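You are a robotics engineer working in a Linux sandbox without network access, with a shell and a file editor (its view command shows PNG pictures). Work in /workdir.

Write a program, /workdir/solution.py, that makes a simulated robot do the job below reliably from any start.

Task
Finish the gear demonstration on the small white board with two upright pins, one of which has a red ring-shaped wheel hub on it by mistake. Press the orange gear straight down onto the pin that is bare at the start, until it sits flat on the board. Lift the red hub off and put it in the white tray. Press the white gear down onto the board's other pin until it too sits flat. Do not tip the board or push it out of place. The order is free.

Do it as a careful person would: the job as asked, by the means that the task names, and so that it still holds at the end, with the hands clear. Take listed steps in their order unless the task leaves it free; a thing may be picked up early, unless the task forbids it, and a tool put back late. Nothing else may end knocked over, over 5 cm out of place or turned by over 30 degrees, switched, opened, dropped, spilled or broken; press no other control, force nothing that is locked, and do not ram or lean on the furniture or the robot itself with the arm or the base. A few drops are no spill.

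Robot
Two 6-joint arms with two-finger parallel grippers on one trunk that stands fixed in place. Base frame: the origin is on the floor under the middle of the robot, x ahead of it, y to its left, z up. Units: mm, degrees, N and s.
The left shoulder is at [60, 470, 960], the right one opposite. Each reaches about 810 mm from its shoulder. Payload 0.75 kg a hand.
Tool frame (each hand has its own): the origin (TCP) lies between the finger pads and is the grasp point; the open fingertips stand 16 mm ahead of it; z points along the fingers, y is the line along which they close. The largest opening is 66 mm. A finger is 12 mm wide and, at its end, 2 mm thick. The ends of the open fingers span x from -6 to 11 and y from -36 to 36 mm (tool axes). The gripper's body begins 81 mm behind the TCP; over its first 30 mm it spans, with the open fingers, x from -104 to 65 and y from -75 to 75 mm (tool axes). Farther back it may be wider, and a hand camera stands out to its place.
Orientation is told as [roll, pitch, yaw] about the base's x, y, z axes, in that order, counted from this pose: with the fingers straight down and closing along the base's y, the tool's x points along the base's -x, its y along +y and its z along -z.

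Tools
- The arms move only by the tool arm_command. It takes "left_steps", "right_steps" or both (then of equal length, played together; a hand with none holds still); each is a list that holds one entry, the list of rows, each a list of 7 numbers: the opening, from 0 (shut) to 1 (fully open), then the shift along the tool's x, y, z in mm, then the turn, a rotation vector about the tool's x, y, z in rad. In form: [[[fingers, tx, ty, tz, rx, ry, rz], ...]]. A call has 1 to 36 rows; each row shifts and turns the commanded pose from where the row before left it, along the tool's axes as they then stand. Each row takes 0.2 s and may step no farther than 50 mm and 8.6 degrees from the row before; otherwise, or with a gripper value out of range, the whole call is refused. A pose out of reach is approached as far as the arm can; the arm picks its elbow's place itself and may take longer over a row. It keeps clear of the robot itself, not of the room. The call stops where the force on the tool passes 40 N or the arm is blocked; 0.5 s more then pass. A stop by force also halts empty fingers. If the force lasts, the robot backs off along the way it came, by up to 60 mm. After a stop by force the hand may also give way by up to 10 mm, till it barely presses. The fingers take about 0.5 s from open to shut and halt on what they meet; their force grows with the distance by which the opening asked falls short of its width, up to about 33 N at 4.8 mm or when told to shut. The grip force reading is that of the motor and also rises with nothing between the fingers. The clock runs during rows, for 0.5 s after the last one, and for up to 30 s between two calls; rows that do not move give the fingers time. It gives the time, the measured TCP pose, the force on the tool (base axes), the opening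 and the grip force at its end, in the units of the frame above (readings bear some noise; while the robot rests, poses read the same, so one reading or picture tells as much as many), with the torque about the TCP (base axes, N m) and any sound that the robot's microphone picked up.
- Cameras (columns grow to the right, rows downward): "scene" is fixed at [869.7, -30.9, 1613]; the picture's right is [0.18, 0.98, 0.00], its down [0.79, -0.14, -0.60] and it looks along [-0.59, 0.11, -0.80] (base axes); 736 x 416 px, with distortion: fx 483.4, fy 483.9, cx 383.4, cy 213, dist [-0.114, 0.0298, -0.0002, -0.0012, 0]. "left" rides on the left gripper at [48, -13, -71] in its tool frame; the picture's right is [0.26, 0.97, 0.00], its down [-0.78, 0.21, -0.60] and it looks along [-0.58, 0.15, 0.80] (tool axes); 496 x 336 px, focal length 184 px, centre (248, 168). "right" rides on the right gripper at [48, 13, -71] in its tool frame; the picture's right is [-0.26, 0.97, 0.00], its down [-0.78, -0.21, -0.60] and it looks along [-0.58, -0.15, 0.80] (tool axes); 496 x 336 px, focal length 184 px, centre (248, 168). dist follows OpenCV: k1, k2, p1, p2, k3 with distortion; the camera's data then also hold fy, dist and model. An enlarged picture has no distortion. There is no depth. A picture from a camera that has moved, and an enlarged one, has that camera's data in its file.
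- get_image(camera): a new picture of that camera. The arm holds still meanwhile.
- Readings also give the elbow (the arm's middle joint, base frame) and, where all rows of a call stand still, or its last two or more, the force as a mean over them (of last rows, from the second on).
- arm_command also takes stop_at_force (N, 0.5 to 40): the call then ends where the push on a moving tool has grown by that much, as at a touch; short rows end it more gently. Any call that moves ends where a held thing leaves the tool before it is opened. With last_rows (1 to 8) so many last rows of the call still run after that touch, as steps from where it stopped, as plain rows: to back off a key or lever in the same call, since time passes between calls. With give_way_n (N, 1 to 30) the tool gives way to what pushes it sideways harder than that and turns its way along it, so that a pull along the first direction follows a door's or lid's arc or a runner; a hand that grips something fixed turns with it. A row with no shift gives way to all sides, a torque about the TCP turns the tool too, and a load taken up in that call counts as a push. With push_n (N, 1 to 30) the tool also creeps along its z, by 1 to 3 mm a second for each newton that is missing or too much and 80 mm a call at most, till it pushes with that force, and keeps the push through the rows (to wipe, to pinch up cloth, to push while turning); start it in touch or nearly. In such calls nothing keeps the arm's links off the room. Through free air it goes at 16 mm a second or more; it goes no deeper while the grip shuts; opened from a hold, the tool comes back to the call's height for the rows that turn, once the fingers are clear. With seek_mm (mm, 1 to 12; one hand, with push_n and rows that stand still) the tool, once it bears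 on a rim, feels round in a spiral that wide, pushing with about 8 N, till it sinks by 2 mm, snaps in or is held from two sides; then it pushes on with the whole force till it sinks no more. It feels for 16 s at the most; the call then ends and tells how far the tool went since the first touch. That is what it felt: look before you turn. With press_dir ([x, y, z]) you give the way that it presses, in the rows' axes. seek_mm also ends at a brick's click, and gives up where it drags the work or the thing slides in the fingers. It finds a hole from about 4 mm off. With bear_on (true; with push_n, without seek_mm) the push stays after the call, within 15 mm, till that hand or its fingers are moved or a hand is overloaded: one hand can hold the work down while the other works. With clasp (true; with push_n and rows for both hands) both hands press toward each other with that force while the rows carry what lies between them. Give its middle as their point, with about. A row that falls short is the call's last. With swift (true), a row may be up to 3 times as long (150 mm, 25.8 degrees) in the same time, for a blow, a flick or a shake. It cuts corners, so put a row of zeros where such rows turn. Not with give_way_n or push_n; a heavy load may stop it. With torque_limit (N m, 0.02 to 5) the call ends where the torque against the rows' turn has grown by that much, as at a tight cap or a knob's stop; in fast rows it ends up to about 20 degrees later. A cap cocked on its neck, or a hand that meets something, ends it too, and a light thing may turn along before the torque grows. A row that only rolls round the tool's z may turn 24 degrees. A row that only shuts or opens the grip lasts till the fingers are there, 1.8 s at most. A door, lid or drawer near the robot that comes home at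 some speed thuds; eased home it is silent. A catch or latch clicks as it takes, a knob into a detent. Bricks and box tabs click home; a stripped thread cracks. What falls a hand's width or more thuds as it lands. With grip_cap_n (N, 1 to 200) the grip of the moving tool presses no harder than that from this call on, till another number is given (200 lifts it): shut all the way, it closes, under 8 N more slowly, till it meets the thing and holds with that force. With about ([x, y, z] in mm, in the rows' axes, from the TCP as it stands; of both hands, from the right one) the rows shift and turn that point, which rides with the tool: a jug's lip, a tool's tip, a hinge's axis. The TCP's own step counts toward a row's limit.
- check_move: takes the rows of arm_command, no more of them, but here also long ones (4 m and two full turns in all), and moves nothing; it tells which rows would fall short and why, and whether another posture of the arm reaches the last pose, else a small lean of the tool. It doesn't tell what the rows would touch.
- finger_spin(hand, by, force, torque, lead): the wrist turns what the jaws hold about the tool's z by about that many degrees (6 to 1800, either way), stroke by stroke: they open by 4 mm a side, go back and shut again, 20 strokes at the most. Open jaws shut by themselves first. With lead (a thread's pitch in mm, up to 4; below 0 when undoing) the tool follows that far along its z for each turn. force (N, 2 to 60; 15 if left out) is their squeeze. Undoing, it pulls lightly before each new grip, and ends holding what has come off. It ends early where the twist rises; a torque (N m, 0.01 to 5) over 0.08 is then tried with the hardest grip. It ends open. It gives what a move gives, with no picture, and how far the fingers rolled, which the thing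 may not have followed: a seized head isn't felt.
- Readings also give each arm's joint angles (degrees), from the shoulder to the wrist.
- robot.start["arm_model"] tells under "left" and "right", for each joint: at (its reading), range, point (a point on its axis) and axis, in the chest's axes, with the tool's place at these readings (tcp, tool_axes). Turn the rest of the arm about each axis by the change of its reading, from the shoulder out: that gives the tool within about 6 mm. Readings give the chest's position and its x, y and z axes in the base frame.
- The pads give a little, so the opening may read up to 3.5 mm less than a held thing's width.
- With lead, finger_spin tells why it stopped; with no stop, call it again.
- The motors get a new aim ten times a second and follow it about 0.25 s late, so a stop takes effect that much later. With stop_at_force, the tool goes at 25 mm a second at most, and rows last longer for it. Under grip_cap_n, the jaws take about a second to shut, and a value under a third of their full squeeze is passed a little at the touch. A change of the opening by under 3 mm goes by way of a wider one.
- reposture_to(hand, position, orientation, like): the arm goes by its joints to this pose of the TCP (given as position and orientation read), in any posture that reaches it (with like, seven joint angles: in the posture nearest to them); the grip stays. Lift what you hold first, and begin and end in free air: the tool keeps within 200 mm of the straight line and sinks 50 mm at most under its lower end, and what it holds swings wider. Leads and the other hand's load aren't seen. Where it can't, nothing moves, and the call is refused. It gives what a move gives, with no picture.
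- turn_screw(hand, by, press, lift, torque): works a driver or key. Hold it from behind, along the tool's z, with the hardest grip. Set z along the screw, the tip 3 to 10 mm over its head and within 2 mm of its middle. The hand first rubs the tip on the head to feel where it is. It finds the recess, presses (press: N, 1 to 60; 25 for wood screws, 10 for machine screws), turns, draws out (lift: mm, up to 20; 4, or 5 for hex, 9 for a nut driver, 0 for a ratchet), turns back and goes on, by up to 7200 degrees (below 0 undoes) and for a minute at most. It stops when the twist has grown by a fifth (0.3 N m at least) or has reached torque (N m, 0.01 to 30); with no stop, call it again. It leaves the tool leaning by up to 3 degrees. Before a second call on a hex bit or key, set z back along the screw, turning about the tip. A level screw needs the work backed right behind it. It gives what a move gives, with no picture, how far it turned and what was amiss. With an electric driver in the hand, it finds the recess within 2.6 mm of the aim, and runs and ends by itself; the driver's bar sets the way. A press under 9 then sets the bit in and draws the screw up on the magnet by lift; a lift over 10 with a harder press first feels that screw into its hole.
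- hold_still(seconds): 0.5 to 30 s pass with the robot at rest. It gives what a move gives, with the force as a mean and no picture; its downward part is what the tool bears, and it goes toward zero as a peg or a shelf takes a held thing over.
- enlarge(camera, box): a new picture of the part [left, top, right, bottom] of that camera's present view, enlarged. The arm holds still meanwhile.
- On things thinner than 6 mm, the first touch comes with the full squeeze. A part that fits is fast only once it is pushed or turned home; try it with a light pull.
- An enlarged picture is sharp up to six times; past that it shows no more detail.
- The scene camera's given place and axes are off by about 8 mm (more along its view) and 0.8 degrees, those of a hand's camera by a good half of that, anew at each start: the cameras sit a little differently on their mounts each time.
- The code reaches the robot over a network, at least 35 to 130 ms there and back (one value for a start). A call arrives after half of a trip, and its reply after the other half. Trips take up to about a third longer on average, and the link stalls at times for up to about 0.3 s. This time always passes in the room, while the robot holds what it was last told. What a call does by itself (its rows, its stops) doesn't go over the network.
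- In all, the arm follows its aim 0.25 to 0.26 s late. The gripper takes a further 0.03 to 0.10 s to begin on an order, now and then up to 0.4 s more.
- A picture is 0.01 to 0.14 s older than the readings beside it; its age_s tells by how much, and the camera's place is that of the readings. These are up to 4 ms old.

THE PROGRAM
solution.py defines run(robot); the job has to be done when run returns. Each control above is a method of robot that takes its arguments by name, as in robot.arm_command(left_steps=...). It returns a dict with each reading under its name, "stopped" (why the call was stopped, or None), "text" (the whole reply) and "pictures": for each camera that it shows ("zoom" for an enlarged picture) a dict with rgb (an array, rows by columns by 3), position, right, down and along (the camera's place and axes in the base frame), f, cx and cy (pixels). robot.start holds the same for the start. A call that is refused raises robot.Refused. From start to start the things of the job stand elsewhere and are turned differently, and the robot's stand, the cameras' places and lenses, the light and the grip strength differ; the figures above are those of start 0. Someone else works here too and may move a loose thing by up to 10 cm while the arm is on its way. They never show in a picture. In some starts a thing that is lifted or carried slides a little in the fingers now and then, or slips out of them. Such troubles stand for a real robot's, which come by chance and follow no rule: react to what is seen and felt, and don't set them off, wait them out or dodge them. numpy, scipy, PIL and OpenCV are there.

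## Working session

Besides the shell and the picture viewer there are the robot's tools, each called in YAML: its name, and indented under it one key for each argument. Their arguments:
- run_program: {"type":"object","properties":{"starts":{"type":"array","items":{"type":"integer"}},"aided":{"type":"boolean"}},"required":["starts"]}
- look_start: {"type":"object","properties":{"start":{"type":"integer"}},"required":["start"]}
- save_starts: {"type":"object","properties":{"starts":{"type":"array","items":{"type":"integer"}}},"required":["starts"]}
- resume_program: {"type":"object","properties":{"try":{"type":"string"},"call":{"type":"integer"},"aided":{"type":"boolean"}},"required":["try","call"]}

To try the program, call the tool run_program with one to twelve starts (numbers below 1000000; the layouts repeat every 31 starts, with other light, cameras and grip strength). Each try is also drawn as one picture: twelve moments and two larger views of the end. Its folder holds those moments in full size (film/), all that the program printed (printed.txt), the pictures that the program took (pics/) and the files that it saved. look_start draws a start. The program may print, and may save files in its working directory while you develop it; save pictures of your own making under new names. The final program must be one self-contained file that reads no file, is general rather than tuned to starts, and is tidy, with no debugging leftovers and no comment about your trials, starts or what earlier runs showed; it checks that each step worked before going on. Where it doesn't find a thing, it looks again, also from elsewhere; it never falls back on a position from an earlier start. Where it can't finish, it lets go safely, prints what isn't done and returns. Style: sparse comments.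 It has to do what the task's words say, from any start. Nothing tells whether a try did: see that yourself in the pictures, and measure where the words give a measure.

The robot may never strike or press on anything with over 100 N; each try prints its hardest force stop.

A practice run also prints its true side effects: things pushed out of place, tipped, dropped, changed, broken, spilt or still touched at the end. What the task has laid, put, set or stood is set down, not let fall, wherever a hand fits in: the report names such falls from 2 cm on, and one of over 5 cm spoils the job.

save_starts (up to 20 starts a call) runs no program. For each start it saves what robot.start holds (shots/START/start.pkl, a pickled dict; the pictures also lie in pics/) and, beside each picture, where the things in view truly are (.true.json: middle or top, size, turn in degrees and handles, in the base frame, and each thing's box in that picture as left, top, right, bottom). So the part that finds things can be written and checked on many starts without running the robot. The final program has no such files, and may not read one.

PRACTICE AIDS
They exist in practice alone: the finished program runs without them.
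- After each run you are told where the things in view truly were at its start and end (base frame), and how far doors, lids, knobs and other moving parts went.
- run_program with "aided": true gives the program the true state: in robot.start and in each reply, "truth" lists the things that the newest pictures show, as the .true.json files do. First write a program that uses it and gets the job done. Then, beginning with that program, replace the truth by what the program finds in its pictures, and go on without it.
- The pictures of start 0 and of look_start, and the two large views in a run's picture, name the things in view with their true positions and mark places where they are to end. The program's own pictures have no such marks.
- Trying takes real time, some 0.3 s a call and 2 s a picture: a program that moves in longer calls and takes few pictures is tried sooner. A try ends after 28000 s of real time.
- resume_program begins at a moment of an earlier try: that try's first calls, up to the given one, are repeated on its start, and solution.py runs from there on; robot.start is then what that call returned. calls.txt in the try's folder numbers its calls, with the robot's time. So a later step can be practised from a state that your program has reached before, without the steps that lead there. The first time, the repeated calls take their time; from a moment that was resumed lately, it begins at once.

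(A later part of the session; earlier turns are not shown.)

View /workdir/out/a.png

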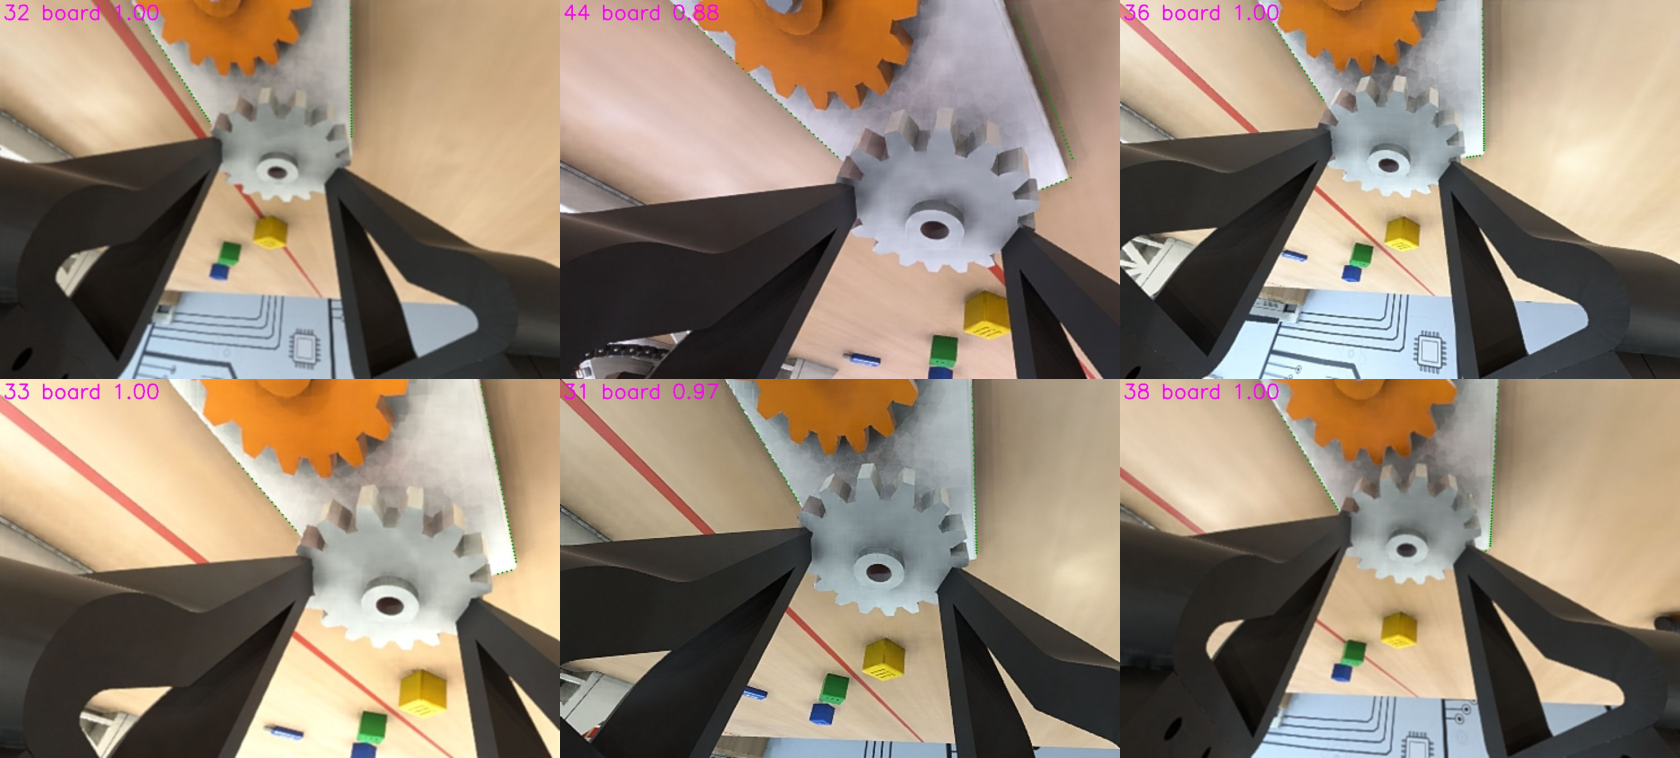

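```bash
cd /workdir && cat build.sh && wc -l src/*.py dev/*.py && cat src/a_vision.py
```

```text
#!/bin/bash
# usage: build.sh [dev files...]
cd /workdir; cat src/*.py "$@" > solution.py; python -m py_compile solution.py && wc -l solution.py
   461 src/a_vision.py
   157 src/b_arm.py
    67 src/c_eye.py
   539 src/d_job.py
    52 dev/base.py
    15 dev/board0.py
    25 dev/board1.py
    30 dev/data.py
    30 dev/fing0.py
    28 dev/gear0.py
   115 dev/hooks.py
    16 dev/list.py
     9 dev/off.py
    13 dev/pnp0.py
    15 dev/reach.py
    22 dev/rep.py
     5 dev/sheet.py
    13 dev/sweep.py
    15 dev/t2.py
     6 dev/t3.py
    27 dev/t_bias.py
    15 dev/t_cal.py
    12 dev/t_chk.py
    17 dev/t_col.py
    30 dev/t_comp.py
    11 dev/t_creep.py
    26 dev/t_lag.py
    28 dev/t_log.py
    29 dev/t_prof.py
    13 dev/t_q.py
    10 dev/t_re.py
    13 dev/t_scene.py
    15 dev/t_survey.py
    55 dev/test1.py
    84 dev/test2.py
    49 dev/vis0.py
  2067 total
"""Finish the gear demonstration: red hub into the tray, both gears onto their pins.

The arm's readings are some millimetres and degrees off, so every grasp and fit is
steered by the hand camera, by fitting the known outlines of the parts to its pictures.
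Lengths are in mm, angles in degrees unless they go through numpy.
"""
from contextlib import suppress
from copy import copy

import cv2
import numpy as np
from scipy.spatial.transform import Rotation

UP = np.array([0.0, 0.0, 1.0])
TABLE_Z = 900.0

TEETH = 16
GEAR_ROOT, GEAR_TIP, GEAR_HEIGHT = 24.8, 31.1, 9.0
BOSS_RADIUS, BOSS_HEIGHT, BORE_RADIUS = 9.0, 13.0, 4.5
HUB_RADIUS, HUB_HOLE, HUB_HEIGHT = 26.0, 12.0, 11.0
BOARD_HALF, BOARD_HEIGHT, EDGE_ROUND = (70.0, 40.0), 8.0, 1.0
PIN_X, PIN_RADIUS, PIN_TOP = (-30.0, 28.0), 3.5, 26.0
TRAY_HALF, TRAY_HEIGHT, TRAY_FLOOR = (85.0, 60.0), 22.0, 3.0
TIP_CORNER = np.array([8.5, 0.0, 16.0])


class Failure(Exception):
    """A step could not be done."""


# ---------------------------------------------------------------- geometry

def turn(axis, degrees):
    return Rotation.from_euler(axis, degrees, degrees=True).as_matrix()


def from_rotvec(vector):
    return Rotation.from_rotvec(vector).as_matrix()


def to_rotvec(matrix):
    return Rotation.from_matrix(matrix).as_rotvec()


def rotation_onto(a, b):
    axis = np.cross(a, b)
    return from_rotvec(axis * np.arctan2(np.linalg.norm(axis), a @ b) / max(np.linalg.norm(axis), 1e-9))


def wrap(angle, period=360.0):
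    return (angle + period / 2) % period - period / 2


def heading(vector):
    return float(np.degrees(np.arctan2(vector[1], vector[0])))


def gap(a, b):
    """Horizontal distance."""
    return float(np.hypot(a[0] - b[0], a[1] - b[1]))


class Pose:
    def __init__(self, t=(0, 0, 0), R=np.eye(3)):
        self.t = np.array(t, float)
        self.R = np.array(R, float)

    @classmethod
    def flat(cls, x, y, z=TABLE_Z, yaw=0.0):
        return cls((x, y, z), turn("z", yaw))

    def __matmul__(self, other):
        if isinstance(other, Pose):
            return Pose(self.R @ other.t + self.t, self.R @ other.R)
        return np.asarray(other, float) @ self.R.T + self.t

    def inverse(self):
        return Pose(-self.R.T @ self.t, self.R.T)

    def shifted(self, shift):
        return Pose(self.t + shift, self.R)

    def spun(self, degrees):
        return Pose(self.t, self.R @ turn("z", degrees))

    @property
    def yaw(self):
        return heading(self.R[:, 0])

    @property
    def tilt(self):
        return float(np.degrees(np.arccos(np.clip(self.R[2, 2], -1, 1))))


# ---------------------------------------------------------------- outlines
# An outline is an array of rows (point, tangent) in the part's own frame, whose origin
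# is the middle of its underside. It depends on the eye's place in that frame.

def line(a, b, count, margin=0.1):
    a, b = np.array(a, float), np.array(b, float)
    share = np.linspace(margin, 1 - margin, count)[:, None] if count > 1 else np.array([[0.5]])
    return np.hstack([a + (b - a) * share, np.tile((b - a) / np.linalg.norm(b - a), (count, 1))])


def arc(centre, radius, count, middle=0.0, span=360.0):
    angle = np.radians(middle + span * ((np.arange(count) + 0.5) / count - 0.5))
    c, s, zero = np.cos(angle), np.sin(angle), np.zeros(count)
    return np.hstack([np.array(centre) + radius * np.c_[c, s, zero], np.c_[-s, c, zero]])


def corners(half, z):
    return np.array([[-1, -1, 0], [1, -1, 0], [1, 1, 0], [-1, 1, 0]]) * [*half, 0] + z * UP


def tooth_rim():
    root, tip = np.array([GEAR_ROOT, 3.9, GEAR_HEIGHT]), np.array([GEAR_TIP, 1.7, GEAR_HEIGHT])
    mirror = np.array([1, -1, 1])
    tooth = np.vstack([line(root * mirror, tip * mirror, 4, 0.25), line(tip * mirror, tip, 2, 0.38),
                       line(tip, root, 4, 0.25),
                       line(root, turn("z", 360 / TEETH) @ (root * mirror), 1)])
    return np.vstack([(tooth.reshape(-1, 3) @ turn("z", k * 360 / TEETH).T).reshape(-1, 6)
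                      for k in range(TEETH)])


TOOTH_RIM = tooth_rim()


def gear_outline(eye):
    return np.vstack([TOOTH_RIM, arc(BOSS_HEIGHT * UP, BORE_RADIUS, 20),
                      arc(BOSS_HEIGHT * UP, BOSS_RADIUS, 14, heading(eye), 170)])


def hub_outline(eye):
    return np.vstack([arc(HUB_HEIGHT * UP, HUB_RADIUS, 72), arc(HUB_HEIGHT * UP, HUB_HOLE, 28),
                      arc(0 * UP, HUB_RADIUS, 20, heading(eye), 100)])


def pin_outline(eye, x=0.0):
    foot, top = np.array([x, 0, BOARD_HEIGHT]), np.array([x, 0, PIN_TOP])
    facing = heading(eye - foot)
    side = turn("z", facing) @ [0, PIN_RADIUS, 0]
    return np.vstack([arc(top, PIN_RADIUS, 16), arc(foot, PIN_RADIUS, 10, facing, 150)]
                     + [line(foot + s * side, top + s * side, 14) for s in (-1, 1)])


def box_outline(eye, half, height, rounding):
    """The silhouette of a box with rounded edges."""
    core = corners(np.subtract(half, rounding), height - rounding)
    sides = []
    for k in range(4):
        a, b = core[k], core[(k + 1) % 4]
        along = (b - a) / np.linalg.norm(b - a)
        drop = (height - 2 * rounding) * UP * ((eye - a) @ np.cross(along, UP) > rounding)
        outward = np.cross(along, eye - a + drop)
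        shift = rounding * outward / np.linalg.norm(outward) - drop
        sides.append(line(a + shift, b + shift, int(half[k % 2]), 0.02))
    return np.vstack(sides)


def board_outline(eye):
    return np.vstack([box_outline(eye, BOARD_HALF, BOARD_HEIGHT, EDGE_ROUND)]
                     + [pin_outline(eye, x) for x in PIN_X])


def tray_outline(eye):
    return box_outline(eye, TRAY_HALF, TRAY_HEIGHT, EDGE_ROUND)


def finger_outline(width):
    parts = []
    for s in (-1, 1):
        near = TIP_CORNER + [0, s * (width - 0.5) / 2, 0]
        far, outer = near - [9.9, 0, 0], near + [0, s * 1.5, 0]
        parts += [line(near, far, 14), line(far, far + 20 * np.array([-0.37, s * 0.1, -1]), 14),
                  line(outer, outer + 18 * np.array([0.19, s * 0.48, -1]), 14, 0.15)]
    return np.vstack(parts)


# ---------------------------------------------------------------- pictures

def ramp(value, low, high):
    return np.clip((value - low) / (high - low), 0, 1)


def picture_pose(picture):
    axes = np.column_stack([picture["right"], picture["down"], picture["along"]])
    return Pose(picture["position"], Rotation.from_matrix(axes).as_matrix())


class View:
    """A picture with its camera."""

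    def __init__(self, picture, camera=None):
        self.rgb = np.asarray(picture["rgb"]).astype(np.float32)
        self.camera = camera or picture_pose(picture)
        self.focal = np.array([picture["f"], picture.get("fy", picture["f"])], float)
        self.centre = np.array([picture["cx"], picture["cy"]], float) - 0.5
        self.dist = picture.get("dist")
        self.size = np.array(self.rgb.shape[1::-1])
        smooth = cv2.GaussianBlur(self.rgb, (0, 0), 0.8)
        top = smooth.max(2)
        dark = (top < 0.42 * np.percentile(top, 85)) & (top - smooth.min(2) < 28)
        dark = cv2.morphologyEx(dark.astype(np.uint8), cv2.MORPH_OPEN, np.ones((3, 3), np.uint8))
        _, labels, stats, _ = cv2.connectedComponentsWithStats(dark)
        robot = (dark > 0) & (stats[labels, cv2.CC_STAT_AREA] > 2500)
        free = cv2.copyMakeBorder((~robot[1:-1, 1:-1]).astype(np.uint8), 1, 1, 1, 1, cv2.BORDER_CONSTANT)
        self.room = cv2.distanceTransform(free, cv2.DIST_L2, 3)

    def project(self, points):
        local = (points - self.camera.t) @ self.camera.R
        xy = local[..., :2] / np.maximum(local[..., 2:], 1e-3)
        xy = np.clip(xy, -50, 50)
        if self.dist is not None:
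            k1, k2, p1, p2, k3 = self.dist
            x, y = xy[..., 0], xy[..., 1]
            r2 = np.minimum(x * x + y * y, 1.5)
            gain = 1 + r2 * (k1 + r2 * (k2 + r2 * k3))
            xy = np.stack([x * gain + 2 * p1 * x * y + p2 * (r2 + 2 * x * x),
                           y * gain + p1 * (r2 + 2 * y * y) + 2 * p2 * x * y], -1)
        return xy * self.focal + self.centre

    def scale(self, point):
        """Pixels per mm at a point."""
        return self.focal[0] / max((point - self.camera.t) @ self.camera.R[:, 2], 20.0)

    def sample(self, pixels, image=None, mode=cv2.INTER_LINEAR):
        grid = np.atleast_2d(pixels.astype(np.float32))
        grid = grid[None] if grid.ndim == 2 else grid
        values = cv2.remap(self.rgb if image is None else image, grid[..., 0], grid[..., 1], mode)
        return values[0] if pixels.ndim == 2 else values

    def outline(self, shape, pose, covers=(), margin=2.0):
        """Points, pixels and image normals of the part of an outline that can be seen."""
        rows = shape(pose.inverse() @ self.camera.t)
        points = pose @ rows[:, :3]
        pixels = self.project(points)
        along = self.project(points + 0.1 * rows[:, 3:] @ pose.R.T) - pixels
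        along /= np.linalg.norm(along, axis=1, keepdims=True) + 1e-9
        seen = self.sample(pixels, self.room) > margin
        for cover in covers:
            seen &= ~behind(self.camera.t, points, *cover)
        return points[seen], pixels[seen], along[seen, ::-1] * [1, -1]


def behind(eye, points, pose, radius, height):
    """Which points a disc-shaped part hides from the eye."""
    back = pose.inverse()
    eye, points = back @ eye, back @ points
    hidden = np.zeros(len(points), bool)
    for z in np.linspace(0, height, 4):
        share = (z - eye[2]) / (points[:, 2] - eye[2] - 1e-9)
        cross = eye[:2] + share[:, None] * (points[:, :2] - eye[:2])
        hidden |= (share > 0) & (share < 1.001) & (np.linalg.norm(cross, axis=1) < radius)
    return hidden


class Plan:
    """A view redrawn from above at one height, sorted into the colours of the parts."""
    STEP = 3.0

    def __init__(self, view, middle, half, z, covers=()):
        self.view, self.z = view, z
        self.xs = np.arange(-half[0], half[0] + 1, self.STEP) + middle[0]
        self.ys = np.arange(-half[1], half[1] + 1, self.STEP) + middle[1]
        x, y = np.meshgrid(self.xs, self.ys, indexing="ij")
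        self.xy = np.dstack([x, y])
        points = np.dstack([x, y, np.full_like(x, z)])
        pixels = view.project(points)
        self.seen = (view.sample(pixels, view.room) > 1.5).astype(np.float32)
        for cover in covers:
            self.seen *= ~behind(view.camera.t, points.reshape(-1, 3), *cover).reshape(x.shape)
        r, g, b = np.moveaxis(view.sample(pixels) + 4, 2, 0)
        warmth, hue = np.log(r / b), (g - b) / np.maximum(r - b, 1)
        wooden = (self.seen > 0) & (warmth > 0.16) & (warmth < 0.75) & (r > 90)
        if wooden.sum() < 50:
            wooden = np.ones_like(wooden)
        wooden &= r >= np.percentile(r[wooden], 35)
        warmth -= np.median(warmth[wooden])
        light = g / np.median(g[wooden])
        glow = r / np.median(r[wooden])
        strong = ramp(warmth * np.sqrt(glow), 0.22, 0.45) * ramp(glow, 0.25, 0.4) * self.seen
        self.colour = {
            "white": ramp(-warmth, 0.08, 0.2) * ramp(light, 0.45, 0.7) * self.seen,
            "orange": strong * ramp(hue, 0.22, 0.34) * ramp(-hue, -0.8, -0.7),
            "red": strong * ramp(-hue, -0.28, -0.18)}

    def mean(self, image, mask, least):
        """Mean of an image under a sliding mask; it tends to a third where too little is seen."""
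        mask = (mask / mask.sum()).astype(np.float32)
        total, seen = (cv2.filter2D(a.astype(np.float32), -1, mask, borderType=cv2.BORDER_CONSTANT)
                       for a in (image, self.seen))
        return (total + np.maximum(least - seen, 0) / 3) / np.maximum(seen, least)

    def stencil(self, reach, yaw=0.0):
        steps = np.arange(-int(reach / self.STEP), int(reach / self.STEP) + 1) * self.STEP
        x, y = np.meshgrid(steps, steps, indexing="ij")
        c, s = np.cos(np.radians(yaw)), np.sin(np.radians(yaw))
        return c * x + s * y, c * y - s * x

    def round_score(self, name):
        radius = np.hypot(*self.stencil(44))
        image = self.colour["red" if name == "hub" else name]
        body, ring = ((15, 24), (31, 38)) if name == "hub" else ((7, 26), (36, 43))
        inside, outside = (self.mean(image, (radius >= a) & (radius <= b), 0.6) for a, b in (body, ring))
        return inside - (1.0 if name == "white" else 1.5) * outside

    def box_score(self, name, yaw):
        half = BOARD_HALF if name == "board" else TRAY_HALF
        x, y = self.stencil(np.hypot(*half) + 22, yaw)
        edge = np.maximum(abs(x) - half[0], abs(y) - half[1])
        white = self.colour["white"]
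        slack = 4 if name == "board" else 8
        filled = np.maximum(white, self.colour["red"] + self.colour["orange"]).clip(0, 1)
        return (0.5 * self.mean(filled, edge < 0, 0.5) + 0.5 * self.mean(white, (edge < 0) & (edge > -10), 0.5)
                - self.mean(white, (edge > slack) & (edge < slack + 10), 0.5))

    def candidates(self, name, count=5):
        """The likeliest places of a part, best first, as (score, x, y, yaw)."""
        if name in ("board", "tray"):
            yaws = np.arange(-90, 90, 10.0)
            scores = np.array([self.box_score(name, yaw) for yaw in yaws])
            score, yaw = scores.max(0), yaws[scores.argmax(0)]
        else:
            score = self.round_score(name)
            yaw = np.zeros_like(score)
        found = []
        for _ in range(count):
            at = np.unravel_index(score.argmax(), score.shape)
            distance = np.linalg.norm(self.xy - self.xy[at], axis=2)
            peak = (distance < 12) & (score > score[at] - 0.03)
            found.append((float(score[at]), *self.xy[peak].mean(0), float(yaw[at])))
            score = np.where(distance < 40, -1, score)
        return found


# ---------------------------------------------------------------- fitting

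class Fit:
    """quality: the share of the outline that lies on edges; spread: how far off the place may be."""

    def __init__(self, pose, quality=0.0, spread=np.inf):
        self.pose, self.quality, self.spread = pose, quality, spread


def find_edges(view, pixels, normals, reach):
    """Offset along each normal of the likeliest edge, its strength, and whether it runs the right way."""
    steps = np.arange(-reach - 1, reach + 1.01, 0.5)
    rays = pixels[:, None] + steps[None, :, None] * normals[:, None]
    sideways = (normals[:, ::-1] * [1, -1])[:, None]
    strips = [view.sample(rays + k * sideways, mode=cv2.INTER_CUBIC) for k in (-1, 0, 1)]
    profile = sum(strips) / 3
    slope = np.linalg.norm(profile[:, 2:] - profile[:, :-2], axis=2)
    slope *= view.sample(rays[:, 1:-1], view.room) > 2
    left, mid, right, steps = slope[:, :-2], slope[:, 1:-1], slope[:, 2:], steps[2:-2]
    peaks = mid * (mid >= left) * (mid >= right) * (left > 0) * (right > 0)
    best = (np.sqrt(peaks) * np.exp(-0.7 * (steps / reach) ** 2)).argmax(1)
    at = np.arange(len(pixels)), best
    fine = 0.25 * (right[at] - left[at]) / np.maximum(2 * mid[at] - left[at] - right[at], 1e-6)
    slant = np.linalg.norm((strips[2] - strips[0])[:, 2:-2][at], axis=1) / 2
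    return steps[best] + np.clip(fine, -0.5, 0.5), peaks[at], slant < 0.55 * peaks[at]


def refine(view, shape, pose, prior, slack, reach=2.0, covers=()):
    """Fit an outline to the edges within reach. slack: likely (xy, z, tilt, yaw) distance from the prior."""
    stiffness = np.diag(1 / np.r_[slack[0], slack[0], slack[1], np.radians([slack[2], *slack[2:]])] ** 2)
    for reach in [*(reach * 0.7 ** np.arange(np.log(0.4 / reach) / np.log(0.7))), 0.4]:
        width = max(1.5, reach * view.scale(pose.t))
        points, pixels, normals = view.outline(shape, pose, covers, 3.5)
        if len(points) < 12:
            return Fit(pose)
        misses, strengths, aligned = find_edges(view, pixels, normals, width)
        pull = np.stack([((view.project(points + 0.05 * axis) - pixels) * normals).sum(1) / 0.05
                         for axis in np.eye(3)], 1)
        rows = np.hstack([pull, np.cross(points - pose.t, pull)])
        drift = np.r_[pose.t - prior.t, to_rotvec(pose.R @ prior.R.T)]
        step = np.zeros(6)
        for round_ in range(6):
            scale = width * max(0.7 - 0.15 * round_, 0.25)
            weight = ramp(strengths, 2, 10) / (1 + ((misses - rows @ step) / scale) ** 2) ** 2
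            normal = (rows.T * weight) @ rows + stiffness
            step = np.linalg.solve(normal, (rows.T * weight) @ misses - stiffness @ drift)
        pose = Pose(pose.t + step[:3], from_rotvec(step[3:]) @ pose.R)
    good = aligned & (strengths > max(3, 0.1 * np.percentile(strengths, 75)))
    good &= abs(misses - rows @ step) < max(0.6, 0.4 * width)
    sideways = pull @ pose.R[:, :2]
    weakest = (sideways[good] ** 2).sum(0) / ((sideways ** 2).sum(0) + 1e-9)
    return Fit(pose, float(good.mean() + weakest.min()) / 2, float(np.sqrt(np.linalg.inv(normal)[[0, 1], [0, 1]].max())))


def best_matches(view, shape, poses, radius, grain=0.7, covers=(), count=6):
    """Slide each pose across the picture; the places where its outline lies best on edges."""
    scale = view.scale(poses[0].t)
    pace = max(1.0, grain * scale)
    smooth = cv2.GaussianBlur(view.rgb, (0, 0), pace)
    gx, gy = (cv2.Sobel(smooth, cv2.CV_32F, dx, 1 - dx) * pace / 8 for dx in (1, 0))
    energy = (gx * gx + gy * gy).sum(2)
    weight = (view.room > 2 * pace + 1) / ((energy + 1e-6) * (1 + 3.0 / np.sqrt(energy + 1e-6)))
    field = np.dstack([(gx * gx - gy * gy).sum(2) * weight, 2 * (gx * gy).sum(2) * weight]).astype(np.float32)
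    steps = np.arange(-np.ceil(radius * scale / pace), np.ceil(radius * scale / pace) + 1) * pace
    shifts = np.stack(np.meshgrid(steps, steps), -1).reshape(-1, 2).astype(np.float32)
    found = []
    for pose in poses:
        _, pixels, normals = view.outline(shape, pose, covers, -1)
        pixels, normals = pixels[::2].astype(np.float32), normals[::2].astype(np.float32)
        if len(pixels) < 8:
            continue
        doubled = np.c_[normals[:, 0] ** 2 - normals[:, 1] ** 2, 2 * normals[:, 0] * normals[:, 1]]
        score = view.sample(shifts[:, None] + pixels, field).reshape(len(shifts), -1) @ doubled.ravel()
        best = score.argmax()
        shift = view.camera.R[:, :2] @ shifts[best] / view.scale(pose.t)
        found.append((score[best] / len(pixels), pose.shifted(shift)))
    return [pose for _, pose in sorted(found, key=lambda item: -item[0])[:count]]


def variants(view, guess, spins, depth, tilt, tilt_step):
    """Poses around a guess: spun, nearer or farther along the line of sight, and tilted."""
    ray = guess.t - view.camera.t
    steps = np.arange(-(tilt // tilt_step), tilt // tilt_step + 1) * tilt_step
    tilts = [from_rotvec(np.radians([x, y, 0])) for x in steps for y in steps if np.hypot(x, y) <= 1.1 * tilt]
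    return [Pose(guess.t + ray * share, lean @ guess.R).spun(spin) for spin in spins for lean in tilts
            for share in np.linspace(-depth, depth, 2 * int(depth / 0.04) + 1)]


def match(view, name, guess, covers=(), doubt=(3.0, 2.0), astray=False):
    """The pose of a part near a guess, searching ever wider. doubt: in height and tilt."""
    shape, spins, radius, grain = KINDS[name]
    if name == "board":
        # Stretching the dark tones makes the shadowed foot of a side outweigh its rim.
        view = copy(view)
        view.rgb = -22500 / (view.rgb + 10)
    slack = (30.0, *doubt, 30.0)
    searches = [(0, 0, 4.0), (0.04 * (1 + (doubt[0] > 5)), 2 * doubt[1], 4.0)]
    if astray:
        searches.append((0.08, 35.0, 7.0))
    best = max((refine(view, shape, guess, guess, slack, reach, covers) for reach in (grain, 3 * grain)),
               key=lambda item: item.quality)
    for search in searches:
        if best.quality > (LIKELY if search[1] > 20 else SURE):
            break
        if search[1] > 20:
            slack = (30.0, 15.0, 30.0, 30.0)
        for start in best_matches(view, shape, variants(view, guess, spins, *search), radius, grain, covers):
            fit = refine(view, shape, start, guess, slack, 3 * grain, covers)
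            best = max(best, fit, key=lambda item: item.quality)
    return best


def has_colour(view, name, pose):
    """Tell the two gears apart."""
    if name not in ("orange", "white"):
        return True
    pixels = view.project(pose @ arc(GEAR_HEIGHT * UP, 18, 24)[:, :3])
    red, _, blue = np.median(view.sample(pixels), axis=0)
    return (red > 1.7 * blue) == (name == "orange")


SURE, LIKELY = 0.8, 0.66
GEAR = (gear_outline, np.arange(-3, 3) * 60 / TEETH, 14.0, 0.7)
KINDS = {"orange": GEAR, "white": GEAR, "hub": (hub_outline, [0], 14.0, 0.7),
         "board": (board_outline, np.arange(-12, 13, 3), 25.0, 1.5),
         "tray": (tray_outline, np.arange(-12, 13, 3), 25.0, 2.0)}
```

```bash
cd /workdir && cat src/b_arm.py src/c_eye.py
```

```text
# ---------------------------------------------------------------- arm

FINGERS_DOWN = np.diag([-1.0, 1.0, -1.0])
JOINTS = [0, 1, 3, 4, 5, 6]
DEAD_BAND = np.radians([0.15, 1.3, 0.5, 0.17, 0.25, 0.2])
SAG = np.radians([0.0, -1.7, -0.7, 0.0, 0.0, 0.0])
RUN_UP = np.radians([0.9, 0.8, 1.4, 1.3, -1.5, 1.3])
EASY_REACH, LONGEST_REACH = 578.0, 597.0
FULL_OPENING = 66.0


def attitude(azimuth, lean):
    """Fingers down but leaning out toward the azimuth, closing horizontally."""
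    return turn("z", azimuth) @ turn("y", -lean) @ FINGERS_DOWN


def between(a, b, pace, swing=6.0):
    spin = to_rotvec(a.R.T @ b.R)
    count = int(max(np.linalg.norm(b.t - a.t) / pace, np.degrees(np.linalg.norm(spin)) / swing)) + 1
    return [Pose(a.t + (b.t - a.t) * k / count, a.R @ from_rotvec(spin * k / count))
            for k in range(1, count + 1)]


class Arm:
    """Moves one arm, allowing for the sag and the friction of each joint."""

    def __init__(self, robot, side):
        self.robot, self.side = robot, side
        model = robot.start["arm_model"][side]
        chest = Pose(robot.start["chest position"], np.transpose(robot.start["chest axes"]))
        self.zero = np.radians(model["at"])[JOINTS]
        self.limits = np.radians(model["range"])[JOINTS]
        self.points = chest @ np.array(model["point"])[JOINTS]
        axes = np.array(model["axis"])[JOINTS] @ chest.R.T
        self.axes = axes / np.linalg.norm(axes, axis=1, keepdims=True)
        self.home = chest @ Pose(model["tcp"], Rotation.from_matrix(np.transpose(model["tool_axes"])).as_matrix())
        self.shoulder, self.wrist = self.points[1], self.home.inverse() @ self.points[4]
        self.level, self.rise = np.eye(3), 0.0
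        self.joints = self.zero
        self.take(robot.start)
        self.opening = FULL_OPENING
        self.drift, self.play, self.gain = np.zeros(6), np.zeros(6), 0.0
        self.command = self.aim(self.joints, self.play)

    def take(self, reply):
        side = self.side
        self.read = Pose(reply[side + "_position"], turn("xyz", reply[side + "_orientation"]) @ FINGERS_DOWN)
        self.width, self.force = reply[side + "_width"], np.array(reply[side + "_wrist_force"])
        self.joints = self.solve(self.read, np.radians(reply[side + "_joint angles"])[JOINTS])

    @property
    def tool(self):
        """The reading, with its height and tilt corrected by what the camera has seen."""
        return Pose(self.read.t + self.rise * UP, self.read.R @ self.level)

    def as_read(self, tool):
        return Pose(tool.t - self.rise * UP, tool.R @ self.level.T)

    def forward(self, joints):
        moved, axes, points = Pose(), [], []
        for axis, point, angle in zip(self.axes, self.points, joints - self.zero):
            axes.append(moved.R @ axis)
            points.append(moved @ point)
            spin = from_rotvec(axis * angle)
            moved = moved @ Pose(point - spin @ point, spin)
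        pose = moved @ self.home
        return pose, np.hstack([np.cross(axes, pose.t - points), axes]).T

    def solve(self, pose, joints):
        for _ in range(40):
            now, jacobian = self.forward(joints)
            step = np.linalg.lstsq(jacobian, np.r_[pose.t - now.t, to_rotvec(pose.R @ now.R.T)], rcond=None)[0]
            joints = joints + step * min(1.0, 0.25 / (abs(step).max() + 1e-12))
            if abs(step).max() < 1e-5:
                break
        return joints

    def stretch(self, tool):
        return float(np.linalg.norm(self.as_read(tool) @ self.wrist - self.shoulder))

    def azimuth(self, point):
        return heading(np.subtract(point[:2], self.shoulder[:2]))

    def pulled_in(self, tool, reach):
        for _ in range(200):
            if self.stretch(tool) <= reach:
                break
            tool = tool.shifted(-3 * turn("z", self.azimuth(tool.t))[:, 0])
        return tool

    def aim(self, joints, play):
        """The command that brings the joints to these angles; play: the way each last turned."""
        lever = np.ones(6)
        lever[1] = gap(self.forward(joints)[0].t, self.shoulder) / 600
        return self.forward(joints + self.drift + lever * (SAG + play * DEAD_BAND))[0]

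    def send(self, commands):
        rows, self.gain = [], 0.0
        for command in commands:
            for pose in between(self.command, command, 48.0, 8.3):
                step = self.command.inverse() @ pose
                rows.append([self.opening / FULL_OPENING, *step.t.tolist(), *to_rotvec(step.R).tolist()])
                self.command = pose
        for first in range(0, len(rows), 36):
            reply = self.robot.arm_command(**{self.side + "_steps": [rows[first:first + 36]]})
            self.take(reply)
            if reply["stopped"]:
                self.command = self.aim(self.joints, self.play)
                raise Failure(f"the {self.side} arm was stopped: {reply['stopped']}")

    def follow(self, path, free=True):
        """Go through joint positions, one to a row."""
        commands, before = [], self.joints
        for joints in path:
            self.play = np.clip(self.play + (joints - before) / np.radians(0.08), -1, 1)
            commands.append(self.aim(joints, self.play))
            before = joints
        start = self.read
        self.send(commands)
        if free:
            self.gain = 0.7 if np.linalg.norm(self.read.t - start.t) > 5 else 0.45
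            self.learn(path[-1])

    def learn(self, wanted):
        """Allow in later moves for what the joints missed in the last free one."""
        self.drift = self.drift + self.gain * np.clip(wanted - self.joints, -0.02, 0.02)

    def path(self, targets, pace):
        pose, path = self.read, [self.joints]
        for target in targets:
            if self.stretch(target) > LONGEST_REACH:
                raise Failure("a place is out of reach")
            for pose in between(pose, self.as_read(target), pace):
                path.append(self.solve(pose, path[-1]))
            path.append(path[-1])
        return path[1:]

    def move(self, *targets, pace=25.0, free=True):
        """Go through tool poses along straight lines."""
        self.follow(self.path(targets, pace), free)

    def settle(self, *targets):
        """Like move, but every joint arrives turning as in a descent, which makes the arm repeat well."""
        path = self.path(targets, 25.0)[:-1]
        end = path.pop()
        self.follow(path + [end - share * RUN_UP for share in (1, 1, 1, 0.6, 0.35, 0.18, 0.08, 0.03, 0, 0)])

    def lower(self, depth, pace=2.5, aside=(0, 0)):
        """Go down; the soft joints turn any excess into about a newton per mm."""
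        end = self.command.shifted([*aside, -depth])
        self.send([pose.shifted([*(end.t - pose.t)[:2], 0]) for pose in between(self.command, end, pace)] + [end])

    def grip(self, opening, rows=4):
        self.opening = opening
        self.send([self.command] * rows)


# ---------------------------------------------------------------- hand and its camera

def enclose(pixels, size):
    """The smallest useful zoom box around pixels."""
    size = np.array(size, float)
    low, high = np.clip(pixels.min(0), 0, size), np.clip(pixels.max(0), 0, size)
    half = size * np.clip(((high - low) / size).max(), 1 / 6, 1) / 2
    middle = np.clip((low + high) / 2, half, size - half)
    return [int(round(edge)) for edge in (*(middle - half), *(middle + half))]


def ring(pose, radius):
    return pose @ np.vstack([arc(z * UP, radius, 16)[:, :3] for z in (0, BOSS_HEIGHT)])


class Hand(Arm):
    def __init__(self, robot, side):
        super().__init__(robot, side)
        self.lens = robot.start["pictures"][side]
        self.mount = self.given_mount = self.read.inverse() @ picture_pose(self.lens)
        self.calibrated = self.levelled = False
        self.holding = self.held = self.parked = None

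    @property
    def load(self):
        """Where the held part is."""
        return self.tool @ self.held

    def view(self, picture):
        self.read = picture_pose(picture) @ self.given_mount.inverse()
        before, self.joints = self.joints, self.solve(self.read, self.joints)
        self.learn(before)
        return View(picture, self.tool @ self.mount)

    def snapshot(self):
        return self.view(self.robot.get_image(camera=self.side)["pictures"][self.side])

    def zoom(self, points):
        local = (self.tool @ self.mount).inverse() @ points
        pixels = local[:, :2] / np.maximum(local[:, 2:], 10) * self.lens["f"] + [self.lens["cx"], self.lens["cy"]]
        box = enclose(pixels, self.lens["rgb"].shape[1::-1])
        return self.view(self.robot.enlarge(camera=self.side, box=box)["pictures"]["zoom"])

    def calibrate(self):
        """Find where the camera truly sits, from the outline of the open fingertips."""
        view = self.zoom(ring(self.tool @ Pose(TIP_CORNER - [4, 0, 14]), 42))
        shade = view.rgb.max(2)
        view.rgb = np.dstack([100 * ramp(shade / np.percentile(shade, 75), 0.25, 0.55)] * 3).astype(np.float32)
        view.room[4:-4, 4:-4] = 10
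        outline = finger_outline(self.width)
        start = best_matches(view, lambda eye: outline, [self.tool], 12)[0]
        fit = refine(view, lambda eye: outline, start, self.tool, (10, 10, 0.4, 0.4), 6)
        if fit.quality > LIKELY:
            self.mount = fit.pose.inverse() @ view.camera
            self.calibrated = True

    def relevel(self, seen, known):
        """Correct the hand's height and tilt so that a seen part gets those of the known pose."""
        tool = self.tool
        spin = rotation_onto(seen.R[:, 2], known.R[:, 2])
        place = tool.t + spin @ (seen.t - tool.t)
        self.level = self.read.R.T @ spin @ tool.R
        self.rise += known.t[2] - place[2]
        self.levelled = True
        return Pose((*place[:2], known.t[2]), spin @ seen.R)
```

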